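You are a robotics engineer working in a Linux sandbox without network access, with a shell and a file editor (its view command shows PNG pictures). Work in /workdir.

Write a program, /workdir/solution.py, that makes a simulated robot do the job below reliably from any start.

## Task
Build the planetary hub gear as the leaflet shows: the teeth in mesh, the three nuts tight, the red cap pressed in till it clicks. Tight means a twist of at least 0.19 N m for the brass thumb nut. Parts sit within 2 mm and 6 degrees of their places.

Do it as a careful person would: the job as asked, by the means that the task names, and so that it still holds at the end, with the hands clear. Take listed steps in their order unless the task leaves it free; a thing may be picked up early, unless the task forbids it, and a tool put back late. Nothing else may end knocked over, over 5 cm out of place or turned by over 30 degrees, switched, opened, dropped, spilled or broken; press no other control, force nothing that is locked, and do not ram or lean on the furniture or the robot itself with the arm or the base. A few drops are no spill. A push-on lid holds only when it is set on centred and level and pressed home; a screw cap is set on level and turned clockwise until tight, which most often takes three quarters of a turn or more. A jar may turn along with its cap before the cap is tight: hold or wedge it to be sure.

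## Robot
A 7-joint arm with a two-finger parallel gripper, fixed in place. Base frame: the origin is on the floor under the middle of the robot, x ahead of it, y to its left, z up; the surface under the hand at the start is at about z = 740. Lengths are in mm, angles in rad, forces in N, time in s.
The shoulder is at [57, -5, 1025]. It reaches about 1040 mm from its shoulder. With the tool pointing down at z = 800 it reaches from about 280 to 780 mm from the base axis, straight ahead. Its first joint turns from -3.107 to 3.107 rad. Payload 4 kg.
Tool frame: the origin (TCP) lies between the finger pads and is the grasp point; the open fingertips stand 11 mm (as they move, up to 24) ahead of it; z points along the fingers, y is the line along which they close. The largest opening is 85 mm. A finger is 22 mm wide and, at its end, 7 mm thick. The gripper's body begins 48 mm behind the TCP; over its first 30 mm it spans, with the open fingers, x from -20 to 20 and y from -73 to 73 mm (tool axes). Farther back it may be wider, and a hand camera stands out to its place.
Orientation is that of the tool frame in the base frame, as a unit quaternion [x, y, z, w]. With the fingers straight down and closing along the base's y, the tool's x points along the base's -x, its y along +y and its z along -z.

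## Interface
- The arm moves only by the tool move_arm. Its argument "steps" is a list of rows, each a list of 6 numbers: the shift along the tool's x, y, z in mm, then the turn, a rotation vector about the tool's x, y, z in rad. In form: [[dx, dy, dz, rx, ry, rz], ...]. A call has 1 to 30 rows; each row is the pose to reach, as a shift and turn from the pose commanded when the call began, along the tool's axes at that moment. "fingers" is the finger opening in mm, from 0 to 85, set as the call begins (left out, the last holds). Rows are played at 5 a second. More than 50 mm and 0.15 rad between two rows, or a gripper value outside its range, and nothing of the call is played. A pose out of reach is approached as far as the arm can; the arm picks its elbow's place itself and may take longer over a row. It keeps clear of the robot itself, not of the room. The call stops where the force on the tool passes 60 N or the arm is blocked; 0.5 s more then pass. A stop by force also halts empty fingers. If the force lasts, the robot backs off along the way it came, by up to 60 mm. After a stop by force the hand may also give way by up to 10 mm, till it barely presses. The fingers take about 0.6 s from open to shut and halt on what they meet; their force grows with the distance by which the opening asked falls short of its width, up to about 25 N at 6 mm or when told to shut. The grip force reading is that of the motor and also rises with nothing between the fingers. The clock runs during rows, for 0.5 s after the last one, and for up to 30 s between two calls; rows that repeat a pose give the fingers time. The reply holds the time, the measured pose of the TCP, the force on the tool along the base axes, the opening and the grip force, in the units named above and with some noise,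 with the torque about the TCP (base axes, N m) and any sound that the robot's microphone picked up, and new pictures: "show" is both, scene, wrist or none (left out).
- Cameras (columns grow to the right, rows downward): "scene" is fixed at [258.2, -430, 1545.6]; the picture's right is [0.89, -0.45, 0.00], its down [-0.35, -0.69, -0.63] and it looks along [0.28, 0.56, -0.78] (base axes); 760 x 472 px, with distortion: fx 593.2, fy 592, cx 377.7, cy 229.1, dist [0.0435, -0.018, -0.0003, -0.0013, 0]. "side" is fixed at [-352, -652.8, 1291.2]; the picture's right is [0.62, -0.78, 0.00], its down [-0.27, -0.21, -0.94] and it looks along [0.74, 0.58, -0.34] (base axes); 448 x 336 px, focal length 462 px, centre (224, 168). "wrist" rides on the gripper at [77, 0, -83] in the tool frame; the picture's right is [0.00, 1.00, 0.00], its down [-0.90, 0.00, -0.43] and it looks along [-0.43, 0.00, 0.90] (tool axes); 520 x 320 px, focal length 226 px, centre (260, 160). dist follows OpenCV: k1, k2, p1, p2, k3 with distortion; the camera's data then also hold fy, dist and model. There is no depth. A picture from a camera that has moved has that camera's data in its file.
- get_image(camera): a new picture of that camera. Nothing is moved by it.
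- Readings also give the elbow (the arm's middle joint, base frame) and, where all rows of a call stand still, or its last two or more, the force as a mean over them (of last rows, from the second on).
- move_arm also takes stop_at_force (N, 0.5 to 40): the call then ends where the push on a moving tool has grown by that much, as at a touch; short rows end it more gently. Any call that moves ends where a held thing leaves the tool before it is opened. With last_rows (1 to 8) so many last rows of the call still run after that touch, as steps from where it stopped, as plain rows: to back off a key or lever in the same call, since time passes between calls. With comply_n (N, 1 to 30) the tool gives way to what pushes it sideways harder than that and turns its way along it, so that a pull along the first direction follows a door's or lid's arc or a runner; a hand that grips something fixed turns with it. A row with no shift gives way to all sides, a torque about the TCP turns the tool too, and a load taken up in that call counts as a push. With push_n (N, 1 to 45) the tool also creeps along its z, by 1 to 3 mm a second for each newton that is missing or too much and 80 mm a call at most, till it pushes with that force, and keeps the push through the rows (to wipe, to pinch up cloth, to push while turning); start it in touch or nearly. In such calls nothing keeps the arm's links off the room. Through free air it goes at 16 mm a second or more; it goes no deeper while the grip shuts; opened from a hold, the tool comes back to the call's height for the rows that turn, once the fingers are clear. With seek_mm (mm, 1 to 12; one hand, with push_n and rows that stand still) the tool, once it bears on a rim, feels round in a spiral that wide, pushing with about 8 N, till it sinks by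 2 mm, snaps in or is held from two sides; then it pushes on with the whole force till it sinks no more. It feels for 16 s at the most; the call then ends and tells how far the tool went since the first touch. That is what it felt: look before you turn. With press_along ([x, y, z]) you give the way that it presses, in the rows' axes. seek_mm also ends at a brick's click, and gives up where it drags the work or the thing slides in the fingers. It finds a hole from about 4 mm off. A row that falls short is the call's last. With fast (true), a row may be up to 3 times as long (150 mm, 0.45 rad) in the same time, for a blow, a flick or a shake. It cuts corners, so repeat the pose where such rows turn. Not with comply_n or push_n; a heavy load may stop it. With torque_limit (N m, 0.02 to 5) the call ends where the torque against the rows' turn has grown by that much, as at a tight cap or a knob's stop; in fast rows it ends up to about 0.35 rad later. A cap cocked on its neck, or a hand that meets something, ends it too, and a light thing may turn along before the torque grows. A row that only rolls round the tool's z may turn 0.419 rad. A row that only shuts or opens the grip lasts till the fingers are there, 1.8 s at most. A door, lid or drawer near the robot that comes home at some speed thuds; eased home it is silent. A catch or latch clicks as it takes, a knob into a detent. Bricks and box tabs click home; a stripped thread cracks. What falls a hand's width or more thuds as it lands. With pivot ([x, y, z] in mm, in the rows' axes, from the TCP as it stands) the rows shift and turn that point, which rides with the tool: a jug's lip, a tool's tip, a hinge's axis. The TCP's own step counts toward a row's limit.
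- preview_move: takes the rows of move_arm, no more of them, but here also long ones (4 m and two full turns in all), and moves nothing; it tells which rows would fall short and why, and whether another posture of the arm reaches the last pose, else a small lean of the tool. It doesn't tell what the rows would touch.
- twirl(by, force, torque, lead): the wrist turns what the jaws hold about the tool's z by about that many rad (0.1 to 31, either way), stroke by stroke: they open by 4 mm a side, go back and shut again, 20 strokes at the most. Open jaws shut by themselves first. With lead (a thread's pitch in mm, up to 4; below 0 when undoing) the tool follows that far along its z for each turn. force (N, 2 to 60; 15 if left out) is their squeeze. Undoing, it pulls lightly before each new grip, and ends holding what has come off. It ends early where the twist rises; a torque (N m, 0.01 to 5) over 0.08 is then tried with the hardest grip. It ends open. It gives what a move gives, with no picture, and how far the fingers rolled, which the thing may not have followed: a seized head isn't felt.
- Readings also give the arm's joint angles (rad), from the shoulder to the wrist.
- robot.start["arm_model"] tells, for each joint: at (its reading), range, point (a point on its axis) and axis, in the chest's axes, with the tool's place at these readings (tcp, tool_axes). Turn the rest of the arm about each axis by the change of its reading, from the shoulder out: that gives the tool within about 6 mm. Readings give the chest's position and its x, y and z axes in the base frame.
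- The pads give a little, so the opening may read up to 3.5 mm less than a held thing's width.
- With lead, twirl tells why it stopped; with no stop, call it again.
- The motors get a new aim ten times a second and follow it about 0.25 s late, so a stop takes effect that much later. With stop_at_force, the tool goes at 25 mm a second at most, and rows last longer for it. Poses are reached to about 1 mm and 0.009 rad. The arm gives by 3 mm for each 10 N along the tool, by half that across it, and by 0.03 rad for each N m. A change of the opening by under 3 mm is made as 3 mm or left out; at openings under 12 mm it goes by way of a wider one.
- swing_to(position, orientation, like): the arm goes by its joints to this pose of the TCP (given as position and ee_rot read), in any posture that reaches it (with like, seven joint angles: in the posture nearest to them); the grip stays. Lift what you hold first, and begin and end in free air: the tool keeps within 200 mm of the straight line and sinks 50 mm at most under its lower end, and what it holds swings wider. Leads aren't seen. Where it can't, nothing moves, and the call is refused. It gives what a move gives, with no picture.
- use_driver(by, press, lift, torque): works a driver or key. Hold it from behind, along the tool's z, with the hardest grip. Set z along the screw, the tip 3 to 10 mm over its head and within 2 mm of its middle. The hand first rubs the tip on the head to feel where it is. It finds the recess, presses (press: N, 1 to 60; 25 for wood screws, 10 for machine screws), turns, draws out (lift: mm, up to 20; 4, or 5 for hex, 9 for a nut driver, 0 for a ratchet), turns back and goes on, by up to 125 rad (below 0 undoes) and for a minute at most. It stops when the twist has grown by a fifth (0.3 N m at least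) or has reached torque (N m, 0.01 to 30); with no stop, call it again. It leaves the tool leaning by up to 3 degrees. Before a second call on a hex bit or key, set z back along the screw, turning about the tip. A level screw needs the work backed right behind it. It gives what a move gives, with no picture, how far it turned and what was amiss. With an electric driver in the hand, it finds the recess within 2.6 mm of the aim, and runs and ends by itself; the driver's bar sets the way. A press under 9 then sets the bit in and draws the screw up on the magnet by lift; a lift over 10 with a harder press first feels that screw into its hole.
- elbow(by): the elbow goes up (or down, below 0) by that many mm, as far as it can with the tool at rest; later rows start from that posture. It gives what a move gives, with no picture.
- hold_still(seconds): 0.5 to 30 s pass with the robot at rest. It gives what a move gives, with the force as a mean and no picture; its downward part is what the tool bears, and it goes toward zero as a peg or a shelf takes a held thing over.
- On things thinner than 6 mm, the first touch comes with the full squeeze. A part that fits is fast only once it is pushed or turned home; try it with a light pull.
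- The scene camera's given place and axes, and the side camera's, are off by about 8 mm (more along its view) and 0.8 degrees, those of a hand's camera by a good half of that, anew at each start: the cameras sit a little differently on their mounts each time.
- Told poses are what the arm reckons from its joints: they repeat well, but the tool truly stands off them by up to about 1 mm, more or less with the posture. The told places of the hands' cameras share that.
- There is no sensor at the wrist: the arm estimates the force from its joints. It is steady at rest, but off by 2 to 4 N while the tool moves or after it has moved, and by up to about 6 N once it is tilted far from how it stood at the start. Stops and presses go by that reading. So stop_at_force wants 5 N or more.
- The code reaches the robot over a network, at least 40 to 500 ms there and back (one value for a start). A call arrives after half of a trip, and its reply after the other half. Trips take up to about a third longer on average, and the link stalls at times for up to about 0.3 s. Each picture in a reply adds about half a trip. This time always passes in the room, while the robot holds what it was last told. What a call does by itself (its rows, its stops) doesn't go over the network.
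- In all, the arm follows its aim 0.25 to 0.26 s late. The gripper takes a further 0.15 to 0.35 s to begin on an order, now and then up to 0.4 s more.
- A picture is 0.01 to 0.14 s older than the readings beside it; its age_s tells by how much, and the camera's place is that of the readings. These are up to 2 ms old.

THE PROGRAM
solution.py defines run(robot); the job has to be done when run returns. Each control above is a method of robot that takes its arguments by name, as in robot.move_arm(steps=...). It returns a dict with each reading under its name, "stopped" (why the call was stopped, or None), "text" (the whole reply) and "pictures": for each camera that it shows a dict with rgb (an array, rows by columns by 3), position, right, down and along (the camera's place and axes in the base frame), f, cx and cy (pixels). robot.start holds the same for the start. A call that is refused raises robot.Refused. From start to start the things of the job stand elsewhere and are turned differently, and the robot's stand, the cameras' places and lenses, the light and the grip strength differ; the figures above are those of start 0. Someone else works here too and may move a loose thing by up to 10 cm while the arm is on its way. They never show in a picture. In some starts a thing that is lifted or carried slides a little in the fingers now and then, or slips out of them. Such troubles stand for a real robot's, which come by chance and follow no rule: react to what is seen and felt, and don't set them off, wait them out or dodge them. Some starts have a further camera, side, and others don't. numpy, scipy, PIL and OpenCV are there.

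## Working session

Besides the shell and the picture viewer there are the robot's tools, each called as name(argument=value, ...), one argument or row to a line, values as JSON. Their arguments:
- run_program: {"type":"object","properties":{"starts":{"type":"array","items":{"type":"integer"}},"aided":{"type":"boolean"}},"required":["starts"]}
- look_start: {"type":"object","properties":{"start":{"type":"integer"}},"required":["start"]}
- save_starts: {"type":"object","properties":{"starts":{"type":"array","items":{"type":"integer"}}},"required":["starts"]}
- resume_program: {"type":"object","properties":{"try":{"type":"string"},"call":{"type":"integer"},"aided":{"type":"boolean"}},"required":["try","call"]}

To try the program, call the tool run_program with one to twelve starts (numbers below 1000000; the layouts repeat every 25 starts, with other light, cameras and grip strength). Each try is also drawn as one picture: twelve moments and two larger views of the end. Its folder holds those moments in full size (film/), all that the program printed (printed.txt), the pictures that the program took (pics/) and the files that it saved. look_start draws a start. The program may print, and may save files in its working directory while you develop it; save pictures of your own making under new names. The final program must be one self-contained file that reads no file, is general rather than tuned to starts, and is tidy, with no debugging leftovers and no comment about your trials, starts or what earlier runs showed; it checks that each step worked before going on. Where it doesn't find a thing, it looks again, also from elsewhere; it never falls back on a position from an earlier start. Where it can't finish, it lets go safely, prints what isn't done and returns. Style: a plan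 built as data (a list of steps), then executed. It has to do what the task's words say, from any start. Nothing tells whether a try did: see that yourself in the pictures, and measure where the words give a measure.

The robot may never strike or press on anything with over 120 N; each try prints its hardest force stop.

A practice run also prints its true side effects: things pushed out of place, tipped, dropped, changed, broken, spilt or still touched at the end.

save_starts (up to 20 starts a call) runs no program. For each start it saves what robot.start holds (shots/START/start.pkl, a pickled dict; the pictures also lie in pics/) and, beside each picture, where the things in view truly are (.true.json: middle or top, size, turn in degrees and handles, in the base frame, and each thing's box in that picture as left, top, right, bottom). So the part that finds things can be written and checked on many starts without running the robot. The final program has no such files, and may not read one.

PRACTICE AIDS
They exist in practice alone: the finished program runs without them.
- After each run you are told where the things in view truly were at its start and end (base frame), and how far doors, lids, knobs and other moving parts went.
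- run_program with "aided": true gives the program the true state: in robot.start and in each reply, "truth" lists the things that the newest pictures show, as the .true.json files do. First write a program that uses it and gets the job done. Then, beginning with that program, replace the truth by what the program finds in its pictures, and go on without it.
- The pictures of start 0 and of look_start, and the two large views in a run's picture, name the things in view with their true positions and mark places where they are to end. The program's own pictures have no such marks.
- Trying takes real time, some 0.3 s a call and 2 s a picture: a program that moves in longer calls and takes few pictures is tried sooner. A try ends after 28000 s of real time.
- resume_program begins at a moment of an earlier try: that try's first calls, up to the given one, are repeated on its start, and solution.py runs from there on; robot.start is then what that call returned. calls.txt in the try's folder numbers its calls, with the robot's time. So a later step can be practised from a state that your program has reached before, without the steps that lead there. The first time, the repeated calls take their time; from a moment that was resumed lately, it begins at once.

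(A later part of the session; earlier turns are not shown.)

```bash
cd /workdir && cat src/g_job.py
```

```text
# ---------------------------------------------------------------- the job

# Views of the carrier: turn from its heading, lean, height of the fingertips, and distance back from it.
CALIBRATION = [(0, 0, 66, 40), (0, 0.5, 66, 0), (1.6, 0, 66, 30), (1.6, 0, 140, 10), (-1.6, 0, 140, 10), (-1.6, 0, 66, 30)]
UPRIGHT_REACH = 703.0       # from the shoulder, for work on the build


class Job(Handler):
    """The steps of the leaflet."""

    def __init__(self, robot):
        super().__init__(robot)
        self.carrier_lost = False

    # ------------------------------------------------------------ the carrier and the camera

    def hole_pattern(self, view, xy):
        """The bare carrier's pose from its three dark holes."""
        steps = np.arange(-18.0, 18.1, 1.0)
        tries = np.stack(np.meshgrid(xy[0] + steps, xy[1] + steps, np.arange(0, THIRD, 0.035)), -1).reshape(-1, 3)
        xs, ys = (c + np.arange(-70.0, 70.1) for c in xy)
        plan = view.from_above([view.layer("grey")], self.floor + FLOOR_Z, xs, ys)[0]
        dark = cv2.GaussianBlur(cv2.morphologyEx(plan, cv2.MORPH_BLACKHAT, np.ones((13, 13))), (0, 0), 2)
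        depth = np.min([map_coordinates(dark, (tries[:, :2] - xy + 70).T + polar(HOLE_CIRCLE, tries[:, 2] + k * THIRD), order=1)
                        for k in range(3)], 0)
        if depth.max() < 25:
            raise Trouble("the carrier's holes do not show")
        return tries[depth.argmax()]

    def calibrate(self, xy):
        """Finds how the camera truly sits on the hand, and the bench's height, from views of the carrier."""
        arm, heading, views, poses = self.arm, bearing(xy), [], []
        for turn, lean, tips, back in CALIBRATION:
            self.travel(self.eye_pose(xy, heading + turn, lean, tips, back))
            views.append(arm.look())
            guess = self.hole_pattern(views[-1], xy)
            guess[2] = guess[2] if not poses else poses[0][2] + wrap(guess[2] - poses[0][2], THIRD)
            poses.append(fit_rims(views[-1], HOLES + [DECK], guess, self.floor, 2.0, 0.1)[0])
            xy = poses[0][:2]
        edges = [[edge_pixels(v, rim, pose, self.floor, 5.0 if rim is DECK else 3.0)[0] for rim in HOLES + [DECK]]
                 for v, pose in zip(views, poses)]
        state = np.r_[arm.mount, poses[0], self.floor, 0, 0]

        def solve(floor, floor_doubt):
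            """The unknowns are the mount, the carrier's pose, the floor, and how much holes and deck seem swollen."""
            def costs(x):
                out = [x[:3] * 0.05, x[3:6] * 60, [(x[9] - floor) / floor_doubt]]
                for view, found in zip(views, edges):
                    view.remount(x)
                    out += [(rim_misses(view, rim, pixels, x[6:9], x[9]) - x[10 + (rim is DECK)]) * (0.5 if rim is DECK else 1)
                            for rim, pixels in zip(HOLES + [DECK], found)]
                return np.concatenate(out)
            fit = least_squares(costs, state, loss="soft_l1", f_scale=0.15, x_scale=[1, 1, 1, .01, .01, .01, 1, 1, .02, 1, 1, 1])
            costs(fit.x)
            return fit.x, np.median(abs(fit.fun))

        state, _ = solve(self.floor, 3.0)
        edges = [[edge_pixels(v, rim, state[6:9], state[9])[0] for rim in HOLES + [DECK]] for v in views]
        state, misfit = solve(self.floor, 3.0)
        if misfit > 0.25:
            raise Trouble("the views of the carrier do not agree")
        felt_floor = self.floor + self.touch(state[6:8], heading, state[9] - self.floor + POST_Z) - POST_Z
        if abs(felt_floor - state[9]) > 4:
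            raise Trouble("the carrier's post was not felt")
        state, misfit = solve(felt_floor, 0.002)
        trace("calib", state.round(3), round(misfit, 3))
        arm.mount, self.carrier, self.floor = state[:6], state[6:9], state[9]

    def carrier_rims(self, built):
        """The edges that show the carrier's pose with some parts on it."""
        pins = thrice(raised(PIN.rims[0], PIN.seat), HOLE_CIRCLE, 0.0)
        nuts = thrice(raised(NUT.rims[1], NUT.seat), STUD_CIRCLE, THIRD / 2)
        rims = [pins[k] if ("pin", k) in built else HOLES[k] for k in range(3)]
        rims += [nuts[k] if ("nut", k) in built else STUDS[k] for k in range(3)]
        return rims + [POST] * (("cap", 0) not in built) + [DECK] * (("ring", 0) not in built)

    def look_at_build(self, xy, yaw, back=55.0, just_placed=()):
        """Takes a picture of the build and brings the carrier's pose up to date."""
        arm, lean = self.arm, self.held.grip.set_lean if self.held else 0.0
        pose = Pose(np.r_[xy - polar(back * max(0.4, 1 - lean), yaw), self.cruise_height()], yaw, lean)
        self.travel(pose.drawn_back(reach=self.held.thing.kind.reach if self.held else WRIST_REACH))
        view = arm.look()
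        if self.held:
            self.check_hold()
            kind, (middle, base) = self.held.thing.kind, self.held_place(arm.pose)
            view.hide(np.vstack([circle(middle, kind.radius + 3, self.floor + base + z) for z in (0, kind.height)]))
        for reach in (3.0, 9.0):
            pose, share = fit_rims(view, self.carrier_rims([*self.built, *just_placed]), self.carrier, self.floor, reach, 0.01)
            trace("carrier", (pose - self.carrier).round(3), round(share, 2))
            if share > 0.38:
                self.carrier = pose
                return view
        self.carrier_lost = True
        raise Trouble("the carrier is not where it was")

    def find_carrier_again(self):
        """Looks for the build within a hand's width of where it was."""
        rims = [DECK] if ("ring", 0) not in self.built else [raised(rim, RING.seat) for rim in RING.rims]
        pose, yaw = self.carrier, bearing(self.carrier)
        for tips, back, reach in ((190, -10, 110.0), (110, 30, 16.0)):
            self.travel(self.eye_pose(pose[:2], yaw, 0.2 * (tips > 150), tips, back), fingers=0)
            view = self.arm.look()
            pose = fit_rims(view, rims, coarse_fit(view, rims, pose, self.floor, reach), self.floor, 8.0)[0]
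        pose, share = fit_turned(view, self.carrier_rims(self.built), pose, self.floor)
        trace("refound", pose.round(2), round(share, 2))
        if share < 0.4:
            raise Trouble("the carrier was not found again")
        self.move_carrier(pose)
        self.carrier_lost = False
        self.draw_carrier_in()

    def move_carrier(self, pose):
        self.mark(self.carrier[:2], CARRIER.radius + 10, True)
        self.mark(pose[:2], CARRIER.radius + 5, False)
        self.carrier = pose

    def draw_carrier_in(self):
        """Slides the carrier by its post a little towards the robot if the hand cannot stand upright over all of it."""
        arm, xy = self.arm, self.carrier[:2]
        excess = max(norm(stud.centre(self.carrier) - SHOULDER[:2]) for stud in STUDS) - UPRIGHT_REACH
        if excess <= 2 or ("planet", 0) in self.built:
            return
        length, others = min(excess + 3, 45), np.vstack([self.leaflet, self.solids()[len(self.build_solids()):]])
        shifts = [-polar(min(length / np.cos(turn), 47), bearing(xy) + turn) for turn in (0, 0.3, -0.3, 0.6, -0.6)]
        shift = max(shifts, key=lambda s: (norm(others[:, :2] - xy - s) - others[:, 2] - CARRIER.radius).min(initial=15))
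        yaw = self.work_yaw(xy, CARRIER.grip_z, 20, np.arctan2(shift[1], shift[0]) + np.pi / 2, np.pi)
        grip = Pose(np.r_[xy, self.floor + CARRIER.grip_z + tip_length(CARRIER.width)], yaw)
        self.travel(grip.shifted(25 * UP).drawn_back(), fingers=20)
        arm.go(grip.shifted(20 * UP))
        arm.feel(grip.place[2], 8.0, 4.0)
        arm.stay(fingers=0)
        arm.send(arm.pose.way_to(grip.shifted(np.r_[shift, 0]), 2.0))
        trace("dragged", shift.round(1), (arm.place - grip.place).round(1), arm.reply["contact_force"], arm.gap)
        self.move_carrier(np.r_[arm.place[:2], self.carrier[2]])
        arm.stay(fingers=22)
        self.travel(self.eye_pose(self.carrier[:2], bearing(xy), 0, 66, 40))
        view, rims = arm.look(), self.carrier_rims(self.built)
        self.carrier = fit_turned(view, rims, fit_rims(view, rims[6:], self.carrier, self.floor, 4.0)[0], self.floor)[0]
        trace("carrier at", self.carrier.round(2))

    # ------------------------------------------------------------ putting in

    def work_yaw(self, xy, height, gap=0.0, angle=0.0, period=0.2):
        """Of the yaws `angle` plus periods, the one that gives the hand room and reach and is nearest to straight out.

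        `height` is that of the held part or, with an empty hand, that of the fingertips.
        """
        heading, obstacles = bearing(xy), self.obstacles(over=height)
        reach = self.held.thing.kind.reach if self.held else WRIST_REACH
        gap += self.held.grip.width if self.held else 0

        def rating(yaw):
            pose = self.hold_pose(xy, height, yaw) if self.held else Pose(np.r_[xy, self.floor + height + tip_length(gap)], yaw)
            room = clearance([pose, pose.shifted(40 * UP)], gap, obstacles)
            return min(room, 6) + 2 * min(room, 1.5) - abs(yaw - heading) - 99 * (not pose.in_reach(reach))

        turns = wrap(angle - heading, period) + period * np.arange(-12, 13)
        return max(heading + turns[abs(turns) < 2.5], key=rating)

    def lower_in(self, xy, yaw, enter, seat, slack=1.5):
        """Takes the held part from above the height `enter`, where it meets the build, down to `seat`."""
        arm, kind = self.arm, self.held.thing.kind
        home = self.hold_pose(xy, seat, yaw)
        self.travel(home.shifted((enter + 11 - seat) * UP))
        for attempt in range(5):
            arm.feel(home.place[2] - 1.5, 7.0)
            self.check_hold()
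            height = self.held_place(arm.pose.at_height(arm.place[2]))[1]
            trace("lowered", self.held.thing.name, round(height - seat, 2), (arm.place - home.place)[:2].round(2), arm.reply["contact_force"])
            if height < seat + slack:
                return
            if attempt == 4 or height > enter + 3:
                break
            if kind in (PLANET, SUN) and height < enter - 6 and attempt > 0:
                arm.roll(np.pi / kind.teeth * attempt * (-1) ** attempt, step=0.03, push_n=5)
                arm.ease_off(5)
            else:
                arm.seek(10, 2.5 + attempt)
        raise Trouble(f"the {self.held.thing.name} does not go home")

    def confirm(self, thing, index):
        """Looks whether a part that was let go sits in its place, and then counts it as built."""
        kind, yaw = thing.kind, self.arm.pose.yaw
        for back in (25, 55, 0):
            view = self.look_at_build(self.seat(thing.name, index), yaw, back, [(thing.name, index)])
            seat = self.seat(thing.name, index)
            pose, share = fit_rims(view, kind.rims, seat, self.floor + kind.seat, 3.0)
            trace("seat", thing.name, index, (pose[:2] - seat).round(2), round(share, 2))
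            if share > 0.4 and norm(pose[:2] - seat) < 2.0:
                self.count_as_built(thing, index)
                return
        raise Trouble(f"the {thing.name} is not seen in its place")

    def count_as_built(self, thing, index):
        self.things.remove(thing)
        self.built.append((thing.name, index))

    # ------------------------------------------------------------ the steps

    def place_carrier(self, _):
        self.carrier, self.things, self.stands = None, [], []
        views = self.survey()
        self.take_stock(views, ["carrier"])
        if not self.things:
            raise Trouble("the carrier was not found")
        xy = max(self.things, key=lambda t: t.score).xy
        self.things = []
        self.calibrate(xy)
        for view in views:
            view.remount(self.arm.mount)
        self.map_bench(views)
        self.take_stock(views, self.wanted_names())
        self.draw_carrier_in()

    def fit_ring(self, _):
        self.pick("ring")
        yaw = self.work_yaw(self.seat("ring"), RING.seat, 6)
        self.look_at_build(self.seat("ring"), yaw, 75)
        self.lower_in(self.seat("ring"), yaw, FLOOR_Z + 4, RING.seat, 2.5)      # the inner finger lands on the carrier first
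        ring, top = self.let_go(RING.seat), RING.seat + RING.height
        for k in range(3):
            xy = self.carrier[:2] + polar(57, bearing(self.carrier) + np.pi + k * THIRD)
            height = self.touch(xy, self.work_yaw(xy, top), top, above=6)
            trace("ringtop", round(height, 2))
            if abs(height - top) > 1.0:
                raise Trouble("the ring does not lie flat on the carrier")
        self.confirm(ring, 0)

    def fit_pin(self, index):
        self.pick("pin")
        yaw = self.work_yaw(self.seat("pin", index), PIN.seat, 6)
        self.look_at_build(self.seat("pin", index), yaw)
        self.lower_in(self.seat("pin", index), yaw, FLOOR_Z, PIN.seat, 3.0)
        self.confirm(self.let_go(PIN.seat), index)

    def fit_washer(self, index):
        enter = PIN.seat + PIN.height if index < 3 else POST_Z
        self.pick("washer")
        yaw = self.work_yaw(self.seat("washer", index), enter - 10, 4)
        self.look_at_build(self.seat("washer", index), yaw)
        self.lower_in(self.seat("washer", index), yaw, enter + 1, enter - 10, 3.0)
        self.confirm(self.let_go(WASHER.seat, 4), index)

    def fit_planet(self, index):
        self.pick("planet")
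        yaw = self.work_yaw(self.seat("planet", index), PLANET.seat, 6)
        view = self.look_at_build(self.seat("planet", index), yaw, 45)
        out, (phase, clear) = self.carrier[2] + index * THIRD, RING.phase(view, self.carrier, self.floor + RING.seat)
        tooth = out + (wrap(phase - out, 2 * np.pi / RING.teeth) * RING.teeth + np.pi) / PLANET.teeth
        trace("ringphase", np.degrees(phase).round(2), round(clear, 2))
        yaw += wrap(tooth - self.held.turn - yaw, 2 * np.pi / PLANET.teeth)
        self.lower_in(self.seat("planet", index), yaw, PIN.seat + PIN.height + 1, PLANET.seat)
        self.confirm(self.let_go(PLANET.seat), index)

    def sun_tooth(self, view):
        """The angle at which a tooth of the sun meshes with the planets, and how far each of them wants it from there."""
        teeth, weights = [], []
        for k in range(3):
            out, (phase, clear) = self.carrier[2] + k * THIRD, PLANET.phase(view, self.seat("planet", k), self.floor + PLANET.seat)
            teeth.append(out + (np.pi - wrap(phase - out - np.pi, 2 * np.pi / PLANET.teeth) * PLANET.teeth) / SUN.teeth)
            weights.append(clear ** 2)
        tooth = np.angle(np.dot(weights, np.exp(1j * SUN.teeth * np.array(teeth)))) / SUN.teeth
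        trace("sunphase", np.degrees(tooth).round(1), np.degrees(wrap(np.array(teeth) - tooth, np.pi / 6)).round(1), np.sqrt(weights).round(2))
        return tooth, wrap(np.array(teeth) - tooth, 2 * np.pi / SUN.teeth)

    def line_up_planets(self):
        """Turns planets within their play until all three leave the same gaps for the sun."""
        arm = self.arm
        for _ in range(3):
            _, offsets = self.sun_tooth(self.look_at_build(self.seat("sun"), self.work_yaw(self.seat("sun"), STUD_Z), 30))
            if np.ptp(offsets) < 0.075:
                return
            offsets -= np.median(offsets)
            index = int(abs(offsets).argmax())
            xy, tips = self.seat("planet", index), PLANET.seat + PLANET.grip_z + 1
            grip = Pose(np.r_[xy, self.floor + tips + tip_length(PLANET.width)], self.work_yaw(xy, tips, PLANET.width + 7))
            self.travel(grip.shifted(16 * UP), fingers=PLANET.width + 7)
            arm.feel(grip.place[2], 8.0, 3.0)
            arm.stay(fingers=PLANET.width - 3)
            arm.roll(offsets[index] * SUN.teeth / PLANET.teeth, step=0.03)
            arm.stay(fingers=PLANET.width + 7)

    def fit_sun(self, _):
        if not any(t.name == "sun" and t.base > 0 for t in self.things):
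            self.line_up_planets()
        self.pick("sun")
        yaw = self.work_yaw(self.seat("sun"), SUN.seat, 4)
        tooth, _ = self.sun_tooth(self.look_at_build(self.seat("sun"), yaw, 45))
        yaw = self.work_yaw(self.seat("sun"), SUN.seat, 4, tooth - self.held.turn, 2 * np.pi / SUN.teeth)
        self.lower_in(self.seat("sun"), yaw, POST_Z + 3, SUN.seat)
        self.confirm(self.let_go(SUN.seat, 4), 0)

    def fit_cover(self, _):
        self.pick("cover")
        yaw = self.work_yaw(self.seat("cover"), STUD_Z, 6, self.carrier[2] - self.held.turn, THIRD)
        self.look_at_build(self.seat("cover"), yaw, 85)
        yaw += wrap(self.carrier[2] - self.held.turn - yaw, THIRD)
        self.lower_in(self.seat("cover"), yaw, STUD_Z, COVER.seat, 2.0)
        self.confirm(self.let_go(COVER.seat), 0)

    def stroke_range(self, xy):
        """The lowest and highest yaw between which the hand can roll over a stud."""
        runs = [[]]
        for yaw in bearing(xy) + np.linspace(-2.5, 2.5, 26):
            if clearance([Pose(np.r_[xy, self.floor + NUT_TIPS + 24], yaw)], 32, self.leaflet) > 0:
                runs[-1].append(yaw)
            else:
                runs.append([])
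        widest = max(runs, key=len)
        if len(widest) < 5:
            raise Trouble("there is no room to turn the nut")
        return widest[0], widest[-1]

    def start_nut(self, index):
        """Sets a nut on its stud and turns it until a light pull no longer lifts it."""
        arm = self.arm
        self.pick("nut")
        low, high = self.stroke_range(self.seat("nut", index))
        yaw = np.clip(bearing(self.seat("nut", index)), min(low + 2.5, high), high)
        self.look_at_build(self.seat("nut", index), yaw)
        self.lower_in(self.seat("nut", index), yaw, STUD_Z, STUD_Z - 2.5, 1.7)
        for _ in range(3):
            arm.send([arm.pose.shifted(-1.3 * UP)])
            arm.roll(low - arm.pose.yaw)
            resting = arm.place[2]
            caught = arm.feel(resting + 5, 6.0, 1.0)
            trace("pull", caught, round(arm.place[2] - resting, 2), arm.reply["contact_force"])
            self.check_hold()
            if caught:
                self.count_as_built(self.let_go(STUD_Z - 2, 7), index)
                return
            arm.roll(high - low)
            arm.feel(resting - 4, 6.0, 1.0)
        raise Trouble("the nut does not take on its thread")

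    def nut_slack(self, index):
        """How far a nut stands above the height at which it bears on the cover."""
        xy, top = self.seat("nut", index), NUT.seat + NUT.height
        slack = self.touch(xy, self.work_yaw(xy, top, 8), top, 8, 10) - top
        trace("nutslack", round(slack, 2))
        if slack < -2:
            raise Trouble("the nut is not on its stud")
        return slack

    def turn_nut(self, index, angle, opening, step):
        """Turns the fingers clockwise on a nut, stroke by stroke, by an angle or until it twice holds against them."""
        arm, xy, wide = self.arm, self.seat("nut", index), NUT.width + 7
        low, high = self.stroke_range(xy)
        first = np.clip(bearing(xy) + angle / 2, min(low + angle, high), high)
        self.travel(Pose(np.r_[xy, self.floor + NUT_TIPS + tip_length(NUT.width) + 16], first), fingers=wide)
        if arm.feel(arm.pose.place[2] - 16, 9.0, 4.0) and arm.pose.tips(wide) > self.floor + NUT_TIPS + 3:
            raise Trouble("the fingers do not get round the nut")
        stops = 0
        while angle > 0.2 and stops < 2:
            stopped = arm.roll(-min(angle, first - low), step, 3, fingers=opening, torque_limit=NUT_TWIST)
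            trace("stroke", stopped, round(first - arm.pose.yaw, 2), arm.gap, arm.reply["gripper_force"], arm.reply["ft_torque"][2], arm.reply["contact_force"])
            angle, stops = angle - max(first - arm.pose.yaw, 0.1), (stops + 1) * stopped
            arm.roll(first - arm.pose.yaw if angle > 0.2 and stops < 2 else 0.0, wait=3, fingers=wide)

    def tighten_nut(self, index):
        """Runs a nut down until a further turn brings it no lower, and ends with a slow stroke in the hardest grip."""
        self.look_at_build(self.seat("nut", index), self.work_yaw(self.seat("nut", index), NUT_TIPS), 25)
        slack = self.nut_slack(index)
        for _ in range(4):
            self.turn_nut(index, 2 * np.pi * max(slack / NUT_LEAD, 1.0), NUT.width - 3.5, 0.41)
            before, slack = slack, self.nut_slack(index)
            if slack < 1.5 and before - slack < 0.5 * NUT_LEAD:
                self.turn_nut(index, 1.2, 0.0, 0.045)
                return
        raise Trouble("the nut does not come down on the cover")

    def fit_cap(self, _):
        arm, top = self.arm, CAP.seat + CAP.height
        self.pick("cap")
        yaw = self.work_yaw(self.seat("cap"), CAP.seat, 3.5)
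        self.look_at_build(self.seat("cap"), yaw)
        arm.sounds = []
        self.lower_in(self.seat("cap"), yaw, 62, CAP.seat, 3.0)
        cap = self.let_go(CAP.seat, 3.5)
        self.touch(self.seat("cap"), yaw, top, above=6)
        trace("captop", round(arm.place[2] - self.floor - 24.1, 2), arm.sounds)
        for force in (16, 28, 40):
            arm.feel(self.floor + top + tip_length(0) - 5 - GIVE * force, force, 1.0)
            trace("press", force, round(arm.place[2] - self.floor - 24.1, 2), arm.sounds)
            if any("snap" in sound or "click" in sound for sound in arm.sounds):
                self.confirm(cap, 0)
                return
        raise Trouble("the cap does not click home")

    # ------------------------------------------------------------ before and after

    def recover(self):
        """Gets back to a state from which a step can begin."""
        self.empty_hand()
        if self.carrier_lost:
            self.find_carrier_again()

    def withdraw(self):
        """Lets go of everything and takes the hand clear."""
        arm = self.arm
        for _ in range(3):
            try:
                self.empty_hand()
                arm.stay(fingers=max(arm.gap, 20))
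                arm.go(arm.pose.at_height(max(arm.place[2], self.cruise_height() + 20)).drawn_back())
                arm.go(arm.pose.shifted(60 * UP).drawn_back(480))
                return
            except (Trouble, arm.robot.Refused) as trouble:
                print(f"Withdrawing: {trouble}")


@dataclass
class Step:
    text: str
    part: str
    index: int
    action: Callable


PLAN = [
    Step("find the carrier", "carrier", 0, Job.place_carrier),
    Step("lay the ring gear on the carrier", "ring", 0, Job.fit_ring),
    *[Step(f"stand pin {k + 1} in its hole", "pin", k, Job.fit_pin) for k in range(3)],
    *[Step(f"slip washer {k + 1} on", "washer", k, Job.fit_washer) for k in range(4)],
    *[Step(f"mesh planet {k + 1} with the ring", "planet", k, Job.fit_planet) for k in range(3)],
    Step("mesh the sun with the planets", "sun", 0, Job.fit_sun),
    Step("put the cover on", "cover", 0, Job.fit_cover),
    *[step for k in range(3) for step in (Step(f"start nut {k + 1} on its stud", "nut", k, Job.start_nut),
                                          Step(f"tighten nut {k + 1}", "nut", k, Job.tighten_nut))],
    Step("press the cap in", "cap", 0, Job.fit_cap),
]
ATTEMPTS = 8


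def perform(job, step):
    """Tries a step until its checks pass; says whether they did."""
    for _ in range(ATTEMPTS):
        try:
            job.recover()
            trace("STEP", step.text)
            step.action(job, step.index)
            return True
        except (Trouble, job.arm.robot.Refused) as trouble:
            trace("TROUBLE", trouble)
            print(f"While trying to {step.text}: {trouble}")
    return False


def run(robot):
    job, steps_left = Job(robot), list(PLAN)
    trace("JOB", job, steps_left)
    try:
        while steps_left and perform(job, steps_left[0]):
            steps_left.pop(0)
    finally:
        job.withdraw()
        print("Not done: " + "; ".join(step.text for step in steps_left) if steps_left else "The hub gear is built.")
```

```bash
cd /workdir && cat src/b_outline.py src/e_scene.py; cat tmp/dev_inject.py tmp/dev_short.py; cat src/z_dev.py
```

```text
def slope_of(image):
    down, across = np.gradient(cv2.GaussianBlur(image, (0, 0), 1.0))
    return down + 1j * across


def plan_spectra(view, colour, z, xs, ys):
    """On a level plane: where a colour shows, and edges with their doubled direction; as Fourier spectra."""
    red, green, blue = np.moveaxis(np.log(view.rgb + 8), 2, 0)
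    layers = [cv2.erode(view.open, np.ones((5, 5)), borderValue=0), colour, green, 3 * (red - green), 3 * (blue - green)]
    usable, colour, *channels = view.from_above(layers, z, xs, ys)
    edges = sum(slope_of(channel) ** 2 for channel in channels)
    edges *= usable / (abs(edges) + 0.06 * np.sqrt(abs(edges)) + 1e-9)
    return np.fft.rfft2([colour * usable, edges.real, edges.imag])


def outline_spectra(view, kind, middle, axis, pitch, size):
    """The filters that answer to a part's body and edges, seen on the level plane through its middle."""
    spokes = circle((0, 0), 1.0, 0.0, 24)[:, :2] @ null_space([axis]).T

    def drawn(radius, *heights):
        rays = np.vstack([middle + (z - kind.height / 2) * axis + radius * spokes for z in heights]) - view.place
        flat = view.place[:2] - middle[:2] + rays[:, :2] * (middle[2] - view.place[2]) / rays[:, 2:]
        corners = cv2.convexHull(np.int32((flat[:, ::-1] / pitch + size // 2) * 48 + 16))
        return cv2.fillConvexPoly(np.zeros((3 * size, 3 * size), np.uint8), corners, 1, shift=4) > 0

    order = 1 if (view.place - middle) @ axis > 0 else -1
    faces = np.zeros((3 * size, 3 * size), np.uint8)
    for k, (radius, *ends) in enumerate(kind.profile[::order]):
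        faces[drawn(radius, *ends)] = 2 * k + 1
        faces[drawn(radius, ends[::order][1])] = 2 * k + 2
    if kind.bore:
        far, near = (drawn(kind.bore, z) for z in (0, kind.height)[::order])
        faces[near] = faces.max() + 1
        faces[near & far] = 0
    areas = [cv2.resize(np.float32(faces == k), (size, size), interpolation=cv2.INTER_AREA) for k in range(faces.max() + 1)]
    body, slopes = 1 - areas[0], np.array([slope_of(area) for area in areas + areas[:1]])
    halo = cv2.GaussianBlur(body, (0, 0), max(2.5 / pitch, 1.5)) * (1 - body)
    edges = (slopes ** 2 / (abs(slopes) + 1e-9)).sum(0) / abs(slopes).sum()
    filters = [body / body.sum() - 0.6 * halo / halo.sum(), 1.5 * edges.real, 1.5 * edges.imag]
    return np.fft.rfft2(np.fft.ifftshift(filters, (1, 2))).conj()


def match_outline(views, colours, kind, middle, axes, reach, heights, floor, solids, size=96):
    """Tries a part at every place near `middle`, with each of the axes, clear of the bench and of solids.

    Returns the best score, with its middle and axis.
    """
    pitch = 2 * (reach + 1.25 * np.hypot(kind.radius, kind.height / 2) + 4) / size
    offsets = (np.arange(size) - size // 2) * pitch
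    xs, ys = middle[0] + offsets, middle[1] + offsets
    places = np.stack(np.meshgrid(xs, ys, indexing="ij"), -1)
    inside = norm(places[:, :, None] - solids[:, :2]) < solids[:, 2]
    ground = np.where(inside, solids[:, 3], floor).max(2, initial=floor)
    allowed = (norm(places - middle[:2]) <= reach) & (heights[:, None, None] > ground - 1)
    plans = np.array([[plan_spectra(v, c, z, xs, ys) for v, c in zip(views, colours)] for z in heights], np.complex64)
    best = (-9.0, middle, axes[0])
    for axis in axes:
        filters = np.array([outline_spectra(view, kind, middle, axis, pitch, size) for view in views], np.complex64)
        above = heights - kind.depth(axis[2]) - floor
        scores = np.fft.irfft2((plans * filters).sum((1, 2))) / len(views) + 0.06 * (abs(above) < 3)[:, None, None]
        scores[~allowed | (above < -3)[:, None, None]] = -9
        level, *cell = np.unravel_index(scores.argmax(), scores.shape)
        if scores.max() > best[0]:
            best = (float(scores.max()), np.r_[places[tuple(cell)], heights[level]], axis)
    return best


def directions(spacing):
    """Unit vectors in all directions, about so far apart."""
    return np.array([[*polar(np.sin(tilt), turn), np.cos(tilt)]
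                     for tilt in np.linspace(0, np.pi, 2 * round(np.pi / 2 / spacing) + 1)
                     for turn in np.linspace(0, 2 * np.pi, max(1, round(2 * np.pi * np.sin(tilt) / spacing)), False)])


def fit_outline(views, colours, kind, near, floor, solids):
    """The score, middle and axis of a part that lies anyhow near a place."""
    coarse, fine = directions(0.39), directions(0.085)
    coarse = coarse[coarse[:, 2] >= kind.least_upright]

    def match(middle, axes, reach, heights):
        return match_outline(views, colours, kind, middle, axes, reach, heights, floor, solids)

    _, middle, _ = match(np.r_[near, floor + 15], coarse, 65, floor + np.arange(1.0, 85, 4))
    _, middle, axis = match(middle, coarse, 12, middle[2] + np.arange(-15, 15.1, 2.5))
    return match(middle, fine[fine @ axis > 0.96], 5, middle[2] + np.arange(-4, 4.1))


# ---------------------------------------------------------------- the bench

CELL = 5.0
XS, YS = np.arange(150.0, 1100, CELL), np.arange(-450.0, 900, CELL)
CELLS = np.stack(np.meshgrid(XS, YS, indexing="ij"), -1)


class Scene:
    """What is known of the bench and of the things on it."""

    def __init__(self):
        self.floor, self.hue = 740.0, np.zeros(2)
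        self.bare, self.leaflet = np.zeros(CELLS.shape[:2], bool), np.zeros((0, 4))
        self.things, self.stands, self.rack_angle = [], [], np.pi / 2
        self.carrier, self.built = None, []

    def seat(self, name, index=0):
        """Where the axis of a part belongs."""
        if name in ("pin", "washer", "planet") and index < 3:
            return HOLES[index].centre(self.carrier)
        return STUDS[index].centre(self.carrier) if name == "nut" else self.carrier[:2].copy()

    def build_solids(self):
        if self.carrier is None:
            return []
        solids = CARRIER.solids(self.carrier[:2], 0)
        solids += [(*stud.centre(self.carrier), *size) for stud in STUDS for size in ((PILLAR_R, PILLAR_Z), (3, STUD_Z))]
        for name, index in self.built:
            if name == "ring":
                solids += [(x, y, 6, top) for x, y, top in circle(self.carrier, RING_WALL_R, RING.seat + RING.height, 40)]
            else:
                solids += KINDS[name].solids(self.seat(name, index), KINDS[name].seat)
        return solids

    def solids(self, without=None):
        """Upright cylinders (x, y, radius, top) for the build, the stands and the loose parts."""
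        loose = [solid for thing in self.things if thing is not without for solid in thing.solids()]
        return np.reshape(self.build_solids() + self.stands + loose, (-1, 4)) + self.floor * np.array([0, 0, 0, 1])

    def obstacles(self, without=None, over=0.0):
        """The leaflet, and the solids that stand out over a height."""
        solids = self.solids(without)
        return np.vstack([self.leaflet, solids[solids[:, 3] > self.floor + over + 3]])

    def room(self, xy):
        """How far it is from some points to anything but bare bench."""
        cells = np.moveaxis((xy - CELLS[0, 0]) / CELL, -1, 0)
        return map_coordinates(CELL * distance_transform_edt(np.pad(self.bare, 1)), cells + 1, order=1)

    def bench_top(self):
        """The cells that lie well inside the outline of the bare bench."""
        outlines = cv2.findContours(np.uint8(self.bare), cv2.RETR_EXTERNAL, cv2.CHAIN_APPROX_SIMPLE)[0]
        inside = cv2.fillConvexPoly(np.zeros(self.bare.shape, np.uint8), cv2.convexHull(max(outlines, key=cv2.contourArea)), 1)
        return cv2.erode(inside, np.ones((9, 9)), borderValue=0) > 0

    def mark(self, xy, radius, bare):
        self.bare[norm(CELLS - xy) < radius] = bare

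    def easy_spots(self):
        spots = CELLS[::4, ::4].reshape(-1, 2)
        return spots[abs(norm(spots - SHOULDER[:2]) - 510) < 125]

    def detour(self, start, end, radius):
        """The point by way of which a part is carried over the most bare bench."""
        vias = np.vstack([(start + end) / 2, self.easy_spots()])
        shares, costs = np.linspace(0, 1, 30)[:, None, None], 0
        for point in (start, end):
            crowded = np.clip(1 - (self.room(point + shares * (vias - point)) - radius) / 30, 0, 1).mean(0)
            costs = costs + norm(vias - point) * (1 + 3 * crowded)
        return vias[costs.argmin()]

    def map_bench(self, views):
        """Notes where the bench is bare and where the leaflet stands."""
        self.hue = bench_colour(views)
        bare, leaflet = np.zeros((2, *CELLS.shape[:2]), bool)
        for view in views:
            layers = colour_layers(view, self.hue)
            paper = leaflet_mask(view, layers, self.floor)
            plain = cv2.erode(layers["bench"] * view.open * (1 - paper), np.ones((3, 3)))
            plain, paper = view.from_above([plain, paper], self.floor, XS, YS)
            bare |= plain > 0.5
            leaflet |= paper > 0.5
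        leaflet = (leaflet & ~bare)[::4, ::4]
        behind = (np.cumsum(np.maximum.accumulate(leaflet, 0), 0) * 4 * CELL)[leaflet]
        tops = self.floor + np.minimum(3 * behind, 300)
        self.bare, self.leaflet = bare, np.c_[CELLS[::4, ::4][leaflet], np.full(len(tops), 15.0), tops][behind <= 140]

    def take_stock(self, views, names, sought=None):
        """Notes the upright loose parts that the views show, and their stands. In doubt a part is of the kind sought."""
        self.things = []
        for view in views:
            for score, name, xy in spot_parts(view, self.hue, self.floor, names):
                if self.carrier is not None and norm(xy - self.carrier[:2]) < CARRIER.radius:
                    continue
                score += 0.7 * (name == sought and score > 1.5)
                rivals = [t for t in self.things if norm(t.xy - xy) < max(20, KINDS[name].radius / 2)]
                if not rivals or score > max(t.score for t in rivals):
                    self.things = [t for t in self.things if t not in rivals]
                    self.things.append(Thing(name, xy, KINDS[name].rest, score, laid_out=True))
        washers = [t.xy for t in self.things if t.name == "washer"]
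        pairs = [complex(*(a - b)) ** 2 for a in washers for b in washers if abs(norm(a - b) - WASHER_PITCH) < 5]
        if pairs:
            self.rack_angle = np.angle(sum(pairs)) / 2
        self.stands += [(*xy, RACK_WIDTH / 2, RACK_HEIGHT) for xy in washers]
        self.stands += [(*t.xy, PIN_PITCH / 2, BLOCK_HEIGHT) for t in self.things if t.name == "pin"]
        trace("stock", *[f"{t.name}{t.score:.1f}@{t.xy[0]:.0f},{t.xy[1]:.0f}" for t in self.things])

    def strays(self, views, name):
        """Places where the colour of a kind shows although nothing is known to stand there."""
        shown, coloured = np.sum([view.from_above([view.open, view.open * colour_layers(view, self.hue)[KINDS[name].colour]],
                                                  self.floor + 5, XS, YS) for view in views], 0)
        share = coloured / (shown + 0.5)
        for x, y, radius, _ in self.obstacles():
            share[norm(CELLS - (x, y)) < radius + 10] = 0
        share = cv2.GaussianBlur(share * self.bench_top(), (0, 0), 1.2)
        peaks = (share == cv2.dilate(share, np.ones((13, 13)))) & (share > 0.12)
        trace("strays", *[f"{s:.2f}@{x:.0f},{y:.0f}" for (x, y), s in zip(CELLS[peaks], share[peaks])])
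        return [Thing(name, xy, 0.0, score, axis=None) for xy, score in zip(CELLS[peaks], share[peaks])]



_RNG, _DROPS = [], []
def _inject(spy, k, kw):
    """Lets a carried part go, as a slip would."""
    job = _JOB[0]
    if not _RNG: _RNG.append(np.random.default_rng(int(abs(spy._r.start["position"][0] * 10 + spy._r.start["position"][1] * 1000)) + _SEED))
    rng, held = _RNG[0], job.held
    if k != "move_arm" or not held or set(kw) - {"steps"} or len(kw["steps"]) < 3 or len(_DROPS) >= _MAXDROPS: return None
    rows = kw["steps"]
    if rng.random() > _RATE.get(held.thing.name, 0) * len(rows) / 30 or _DROPS.count(held.thing.name) >= 2: return None
    cut = int(rng.integers(1, len(rows)))
    spy.call(k, steps=rows[:cut])
    r0 = Rotation.from_rotvec(rows[cut - 1][3:])
    rest = [[*r0.inv().apply(np.array(r[:3]) - rows[cut - 1][:3]), *(r0.inv() * Rotation.from_rotvec(r[3:])).as_rotvec()] for r in rows[cut:cut + 3]]
    toss = rng.random() < _TOSS and not held.thing.kind.heavy
    if toss:
        way = rng.choice([-1, 1]) if abs(job.arm.pose.lean) < 0.1 else np.sign(job.arm.pose.lean)
        spy.call(k, steps=[[0, 0, -4 * j, 0, way * 0.13 * j, 0] for j in range(1, 6)])
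        rest = [[0.0] * 6] * 3
    spy.call(k, steps=np.round(rest, 4).tolist(), fingers=held.grip.width + 14)
    if toss:
        spy.call(k, steps=[[0, 0, 0, 0, -way * 0.13 * j, 0] for j in range(1, 6)])
    rep = dict(spy.call(k, steps=[[0.0] * 6], fingers=0))
    _DROPS.append(held.thing.name); trace("INJECTED", held.thing.name, toss, rep["position"], rep["finger_gap"])
    rep["stopped"] = "stopped in row 1: the held thing left the tool"
    return rep
_HOOKS.append(_inject)
_SEED, _MAXDROPS, _TOSS = 0, 6, 0.4
_RATE = dict(ring=0.3, pin=0.3, washer=0.2, planet=0.25, sun=0.6, cover=0.4, nut=0.9, cap=0.8)

_steps = {s.text: s for s in PLAN}
_names0 = [(s.part, s.index) for s in PLAN if s.part != "carrier"]
Job.wanted_names = lambda job: list({p: None for p, i in _names0 if (p, i) not in job.built})
PLAN[:] = [s for s in PLAN if s.part not in ("nut",)] + [_steps["start nut 1 on its stud"]]
ATTEMPTS = 6
_begin0 = Job.begin_high
def _begin(job, pose):
    q = job.arm.reply["joint angles"]; _begin0(job, pose); trace("HIGH", np.round(q, 1), np.round(job.arm.reply["joint angles"], 1))
Job.begin_high = _begin


# ---- development harness
import pickle as _pk, traceback as _tb, copy as _cp, time as _tm
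_LOG, _LINES, _run, _N, _JOB, _STATES, _RESUME, _T, _KEPT, _HOOKS = [], [], run, [0], [], {}, [], [0.0], [], []
_NAMES = {"pin": "planet pin", "washer": "bronze thrust washer", "planet": "planet gear", "sun": "sun gear", "nut": "brass thumb nut",
          "cap": "cap", "cover": "blue carrier cover", "ring": "black ring gear", "carrier": "planet carrier"}
np.set_printoptions(suppress=True, linewidth=200)
def _truth(job, name, xy):
    t = [x for x in job.arm.reply.get("truth", []) if x["name"].endswith(_NAMES[name])]
    t = min(t, key=lambda x: norm(np.array(x["centre"][:2]) - xy[:2])) if t else None
    return t and ((np.array(t["centre"]) - [0, 0, 740]).tolist(), t.get("tilt"), t.get("yaw"))
def _keep(job, thing, views, solids, middle):
    t = _truth(job, thing.name, middle)
    _KEPT.append(dict(name=thing.name, near=thing.xy, solids=solids, floor=job.floor, hue=job.hue, truth=t, call=_N[0], mount=job.arm.mount,
                      views=[dict(rgb=np.uint8(v.rgb), open=v.open, place=v.place, axes=v.axes, focal=v.focal, centre=v.centre) for v in views]))
    return t
def trace(*a):
    if a[0] == "JOB":
        job = a[1]; _JOB[:] = a[1:]
        if _RESUME:
            st = _pk.loads(_RESUME[0]); job.arm.mount = st.pop("mount"); del a[2][:len(a[2]) - st.pop("left")]
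            st["things"] = [Thing(**t) for t in st["things"]]; st["failed_grips"] = [Pose(**p) for p in st["failed_grips"]]
            job.__dict__.update(st)
        return
    if a[0] == "STEP" and _JOB:
        job = _JOB[0]
        st = {k: v for k, v in job.__dict__.items() if k not in ("arm", "held")}
        st["things"] = [dict(t.__dict__) for t in job.things]; st["failed_grips"] = [dict(p.__dict__) for p in job.failed_grips]
        st["mount"], st["left"] = job.arm.mount, len(_JOB[1])
        _STATES[_N[0]] = _pk.dumps(st)
        a = a + ("t", _T[0], "cpu", round(_tm.process_time(), 1))
    line = f"[{_N[0]}] " + " ".join(str(x) for x in a).replace("\n", " | ")
    _LINES.append(line); _LOG.append(("trace", line, None))
class _Spy:
    def __init__(s, r): s._r = r
    def call(s, k, **kw):
        rep = getattr(s._r, k)(**kw); _N[0] += 1; _T[0] = rep.get("t", _T[0])
        _LOG.append((k, {a: (b if a != "steps" else (len(b), b[-1])) for a, b in kw.items()}, rep))
        if rep.get("heard"): trace("SOUND", rep["heard"])
        if rep.get("stopped") and ("left the tool" in rep["stopped"] or not {"stop_at_force", "torque_limit"} & set(kw)): trace("STOPPED", rep["stopped"][:150], rep["position"])
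        return rep
    def __getattr__(s, k):
        v = getattr(s._r, k)
        if k in ("start", "Refused") or not callable(v): return v
        def f(**kw):
            for hook in _HOOKS:
                rep = hook(s, k, kw)
                if rep: return rep
            return s.call(k, **kw)
        return f
def print(*a): _LINES.append("PRINT " + " ".join(map(str, a)))
def run(robot):
    import builtins
    try:
        _run(_Spy(robot))
    except Exception:
        trace("CRASH", _tb.format_exc()[-900:])
    finally:
        _pk.dump(_LOG, open("log.pkl", "wb")); _pk.dump(_STATES, open("states.pkl", "wb")); _pk.dump(_KEPT, open("kept.pkl", "wb"))
        open("trace.txt", "w").write("\n".join(_LINES) + "\n")
        builtins.print([l[:60] for l in _LINES if "STEP" in l][-1:], sum("TROUBLE" in l for l in _LINES), "troubles", _LINES[-1][:80])
```

```bash
cd /workdir && for s in 0 5 17 9; do echo "=== $s"; grep -E "INJECTED|TROUBLE|LOCATE|STOPPED|CRASH|put down|grip " runs/017_start$s/trace.txt | cut -c1-230 | tail -32; done
```

```text
=== 0
[42] grip ring [  0.31 -55.85  15.82] 12.5 25.0 [1.0, 0.1, -0.6] 0.0 0.0 0.0
[64] grip pin [ 0.73  0.19 32.5 ] 9.9 24.6 [0.6, -0.2, 0.8] 0.0 0.0 0.0
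[79] grip pin [ 0.61 -0.44 33.  ] 9.9 25.2 [2.1, 0.5, -1.1] 0.0 0.0 0.0
[94] grip pin [-0.12  0.44 33.7 ] 9.9 24.8 [0.5, 1.5, -1.4] 0.0 0.0 0.0
[109] grip washer [-8.91 -0.22 20.06] 26.0 25.0 [1.3, -1.7, -1.0] -0.03 0.3 0.3
[124] grip washer [-9.53  0.36 20.6 ] 26.0 24.3 [1.8, -2.0, -0.1] -0.12 0.3 0.3
[139] grip washer [-0.3   0.01 19.9 ] 26.0 24.9 [0.9, 0.0, 0.3] 0.16 0.0 0.0
[154] grip washer [-8.75 -0.11 20.95] 26.0 24.6 [0.7, -0.6, -0.4] 0.07 0.3 0.3
[169] grip planet [-0.26  0.05 28.4 ] 20.0 24.5 [0.6, 1.0, 0.4] 0.0 0.0 0.0
[185] grip planet [ 0.25  0.17 27.8 ] 20.0 25.0 [0.2, 0.3, 1.2] 0.0 0.0 0.0
[201] grip planet [-0.85 -0.01 28.1 ] 20.0 25.2 [1.2, -0.6, 0.4] 1.04 0.0 0.0
[219] grip sun [ 0.01 -0.06 27.3 ] 18.7 25.0 [1.5, -0.5, -1.0] 0.0 0.0 0.0
[223] INJECTED sun False [462.9, 99.6, 845.6] 0.0
[223] TROUBLE a move ended early (stopped in row 1: the held thing left the tool)
[232] LOCATE sun 1.23 [463.  80.] [442.9  77.6  12. ] [0. 0. 1.] ([443.0, 78.0, 12.0], 0, -77.0)
[237] grip sun [-0.11 -0.41 27.7 ] 18.7 24.9 [1.2, 1.4, -1.2] 0.52 0.0 0.0
[252] grip cover [-2.13  0.05 23.25] 34.8 24.7 [1.7, 0.9, -0.2] 0.0 0.15 0.15
[255] put down cover [470. 470.] -0.1 0.0 0.15 True
[262] grip cover [-0.25  0.03 20.5 ] 34.8 25.3 [2.1, 0.7, 0.3] 0.0 0.0 0.0
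[278] grip cap [-0.39  0.21 22.5 ] 29.6 24.7 [1.0, 0.1, -0.6] 1.3 0.0 0.0
[284] INJECTED cap True [482.7, 109.1, 861.9] 0.0
[284] TROUBLE a move ended early (stopped in row 1: the held thing left the tool)
[291] LOCATE cap 0.45 [498.  97.] [515.7 136.   60. ] [0. 0. 1.] None
[329] TROUBLE no cap was found
[367] TROUBLE no cap was found
[405] TROUBLE no cap was found
[443] TROUBLE no cap was found
[481] TROUBLE no cap was found
=== 5
[39] grip ring [  0.36 -55.26  15.49] 11.7 37.6 [0.3, 0.5, 0.8] 0.0 0.0 0.0
[61] grip pin [ 1.14  0.03 33.2 ] 9.9 36.7 [0.2, 0.4, 0.3] 0.0 0.0 0.0
[68] INJECTED pin False [628.2, 147.8, 840.8] 0.0
[68] TROUBLE a move ended early (stopped in row 1: the held thing left the tool)
[75] LOCATE pin 1.07 [612. 159.] [658.2 164.7  12. ] [-0.58  0.77  0.26] ([633.0, 137.0, 20.0], 90, -109.0)
[81] LOCATE pin 1.16 [658. 165.] [673.3 134.   12. ] [-0.11  0.96  0.26] ([633.0, 137.0, 20.0], 90, -109.0)
[86] STOPPED stopped in row 2: the force on the tool passed its limit at 64 N (the readings are from after the stop); the commanded pose is now the measured one [674.0, 143.5, 796.9]
[86] TROUBLE a move ended early (stopped in row 2: the force on the tool passed its limit at 64 N (the readings are from after the stop); the commanded pose is now the measured one)
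[95] LOCATE pin 1.04 [673. 134.] [662.  161.7  12. ] [-0.43  0.8   0.42] ([633.0, 137.0, 20.0], 90, -109.0)
[101] LOCATE pin 1.12 [662. 162.] [674.9 129.6  12. ] [-0.02  0.97  0.26] ([633.0, 137.0, 20.0], 90, -109.0)
[106] STOPPED stopped in row 2: the force on the tool passed its limit at 64 N (the readings are from after the stop); the commanded pose is now the measured one [673.8, 144.0, 794.0]
[106] TROUBLE a move ended early (stopped in row 2: the force on the tool passed its limit at 64 N (the readings are from after the stop); the commanded pose is now the measured one)
[113] LOCATE pin 1.06 [675. 130.] [663.2 159.7  12. ] [-0.43  0.8   0.42] ([633.0, 137.0, 20.0], 90, -109.0)
[119] LOCATE pin 1.03 [663. 160.] [675.  111.7  12. ] [-0.02 -0.91  0.42] ([633.0, 137.0, 20.0], 90, -109.0)
[121] TROUBLE the fingers met something on the way to the pin
[128] LOCATE pin 1.09 [675. 112.] [667.5 151.4  12. ] [ 0.54 -0.8   0.26] ([633.0, 137.0, 20.0], 90, -109.0)
[134] LOCATE pin 1.05 [668. 151.] [674.6 110.2  12. ] [-0.06 -0.94  0.34] ([633.0, 137.0, 20.0], 90, -109.0)
[136] TROUBLE the fingers met something on the way to the pin
[143] LOCATE pin 1.1 [675. 110.] [672.3 140.7  12. ] [-0.19  0.95  0.26] ([633.0, 137.0, 20.0], 90, -109.0)
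[149] LOCATE pin 1.05 [672. 141.] [674.8 108.7  12. ] [-0.02 -0.91  0.42] ([633.0, 137.0, 20.0], 90, -109.0)
[151] TROUBLE the fingers met something on the way to the pin
=== 17
[72] LOCATE ring 1.47 [415. 278.] [414.8 278.3  10.5] [0. 0. 1.] ([415.0, 278.0, 9.0], 0, -107.0)
[77] grip ring [ -0.22 -55.54  15.85] 12.6 36.5 [1.0, -0.2, 3.1] 0.0 0.0 0.0
[98] grip pin [-0.22 -0.02 32.8 ] 9.6 35.8 [2.7, -0.5, 0.7] 0.0 0.0 0.0
[113] grip pin [-0.28  0.16 32.9 ] 10.0 35.7 [0.7, -0.3, 2.4] 0.0 0.0 0.0
[122] INJECTED pin True [578.9, 193.8, 880.7] 0.0
[122] TROUBLE a move ended early (stopped in row 1: the held thing left the tool)
[129] LOCATE pin 1.02 [576. 214.] [608.1 234.8  12. ] [ 0.96 -0.09 -0.26] ([601.0, 197.0, 20.0], 90, 149.0)
[135] LOCATE pin 1.09 [608. 235.] [660.8 203.8  12. ] [-0.43  0.86  0.26] ([639.0, 173.0, 25.0], 0, -136.0)
[140] STOPPED stopped in row 2: the force on the tool passed its limit at 62 N (the readings are from after the stop); the commanded pose is now the measured one [657.1, 217.7, 793.9]
[140] TROUBLE a move ended early (stopped in row 2: the force on the tool passed its limit at 62 N (the readings are from after the stop); the commanded pose is now the measured one)
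[147] LOCATE pin 0.97 [661. 204.] [640.7 226.4  12. ] [-0.69  0.59  0.42] ([601.0, 197.0, 20.0], 90, 149.0)
[153] LOCATE pin 1.07 [641. 226.] [656.8 211.1  12. ] [ 0.68 -0.69  0.26] ([639.0, 173.0, 25.0], 0, -136.0)
[158] STOPPED stopped in row 2: the force on the tool passed its limit at 60 N (the readings are from after the stop); the commanded pose is now the measured one [662.4, 205.1, 794.8]
[158] TROUBLE a move ended early (stopped in row 2: the force on the tool passed its limit at 60 N (the readings are from after the stop); the commanded pose is now the measured one)
[165] LOCATE pin 1.09 [657. 211.] [669.9 180.6  12. ] [-0.06  0.94  0.34] ([639.0, 173.0, 25.0], 0, -136.0)
[171] LOCATE pin 1.07 [670. 181.] [657.9 210.8  12. ] [-0.43  0.8   0.42] ([639.0, 173.0, 25.0], 0, -136.0)
[173] TROUBLE the fingers met something on the way to the pin
[197] grip pin [-0.61 -0.16 33.6 ] 10.0 36.5 [1.3, 0.4, 2.0] 0.0 0.0 0.0
[219] grip pin [ 0.27 -0.17 32.6 ] 0.0 28.9 [-0.6, -0.3, 1.7] 0.26 0.0 0.0
[220] TROUBLE the fingers missed the pin
[253] LOCATE pin 0.34 [ 345. -210.] [ 286.3 -199.9   73.5] [ 0.04  1.   -0.09] ([586.0, 197.0, 25.0], 0, -121.0)
[259] LOCATE pin 0.46 [ 345. -330.] [ 304.5 -309.6   85. ] [-0.13  0.99 -0.09] ([586.0, 197.0, 25.0], 0, -121.0)
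[260] STOPPED stopped in row 21: the force on the tool passed its limit at 82 N (the readings are from after the stop); the commanded pose is now the measured one [913.9, -50.7, 892.2]
[260] TROUBLE a move ended early (stopped in row 21: the force on the tool passed its limit at 82 N (the readings are from after the stop); the commanded pose is now the measured one)
[261] STOPPED stopped in row 17: the force on the tool passed its limit at 60 N (the readings are from after the stop); the commanded pose is now the measured one [896.2, -3.6, 877.7]
[261] TROUBLE a move ended early (stopped in row 17: the force on the tool passed its limit at 60 N (the readings are from after the stop); the commanded pose is now the measured one)
[262] STOPPED stopped in row 3: the force on the tool passed its limit at 77 N (the readings are from after the stop); the commanded pose is now the measured one [915.9, -3.8, 896.3]
[262] TROUBLE a move ended early (stopped in row 3: the force on the tool passed its limit at 77 N (the readings are from after the stop); the commanded pose is now the measured one)
[263] STOPPED stopped in row 2: the force on the tool passed its limit at 69 N (the readings are from after the stop); the commanded pose is now the measured one [916.8, -3.6, 897.3]
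[263] TROUBLE a move ended early (stopped in row 2: the force on the tool passed its limit at 69 N (the readings are from after the stop); the commanded pose is now the measured one)
[264] STOPPED stopped in row 2: the force on the tool passed its limit at 97 N (the readings are from after the stop); the commanded pose is now the measured one [917.9, -3.7, 898.5]
[264] TROUBLE a move ended early (stopped in row 2: the force on the tool passed its limit at 97 N (the readings are from after the stop); the commanded pose is now the measured one)
=== 9
[39] grip ring [ -0.54 -55.44  16.16] 11.5 41.9 [-0.5, -2.0, 3.7] -1.04 0.0 0.0
[61] grip pin [ 0.39  0.29 33.5 ] 10.1 41.6 [-0.5, 0.4, 0.7] 0.0 0.0 0.0
[68] INJECTED pin False [608.3, 104.3, 820.4] 0.0
[68] TROUBLE a move ended early (stopped in row 1: the held thing left the tool)
[75] LOCATE pin 1.07 [603. 123.] [627.6 142.2  12. ] [ 0.61 -0.75  0.26] ([609.0, 105.0, 25.0], 0, -97.0)
[81] LOCATE pin 1.17 [628. 142.] [640.5 110.1  12. ] [-0.02  0.97  0.26] ([609.0, 105.0, 25.0], 0, -97.0)
[86] STOPPED stopped in row 2: the force on the tool passed its limit at 67 N (the readings are from after the stop); the commanded pose is now the measured one [642.2, 119.5, 796.8]
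[86] TROUBLE a move ended early (stopped in row 2: the force on the tool passed its limit at 67 N (the readings are from after the stop); the commanded pose is now the measured one)
[93] LOCATE pin 1.09 [641. 110.] [628.4 141.6  12. ] [-0.43  0.8   0.42] ([609.0, 105.0, 25.0], 0, -97.0)
[99] LOCATE pin 1.15 [628. 142.] [640.5 108.2  12. ] [-0.02  0.97  0.26] ([609.0, 105.0, 25.0], 0, -97.0)
[104] STOPPED stopped in row 2: the force on the tool passed its limit at 65 N (the readings are from after the stop); the commanded pose is now the measured one [642.2, 123.3, 793.8]
[104] TROUBLE a move ended early (stopped in row 2: the force on the tool passed its limit at 65 N (the readings are from after the stop); the commanded pose is now the measured one)
[111] LOCATE pin 1.1 [641. 108.] [630.5 138.   12. ] [-0.43  0.86  0.26] ([609.0, 105.0, 25.0], 0, -97.0)
[117] LOCATE pin 1.16 [631. 138.] [640.6 104.6  12. ] [0.06 0.96 0.26] ([609.0, 105.0, 25.0], 0, -97.0)
[122] STOPPED stopped in row 2: the force on the tool passed its limit at 66 N (the readings are from after the stop); the commanded pose is now the measured one [644.8, 113.0, 797.2]
[122] TROUBLE a move ended early (stopped in row 2: the force on the tool passed its limit at 66 N (the readings are from after the stop); the commanded pose is now the measured one)
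[146] grip pin [-0.35 -0.33 33.2 ] 10.1 42.0 [0.8, -0.4, 0.7] 0.0 0.0 0.0
[166] TROUBLE the pin does not go home
[170] put down pin [650. 210.] -6.1 0.0 0.0 True
[177] grip pin [-0.04 -0.18 33.1 ] 10.1 41.8 [-0.3, 0.1, 0.7] 0.0 0.0 0.0
[197] TROUBLE the pin does not go home
[201] put down pin [650. 210.] -6.7 0.0 0.0 True
```

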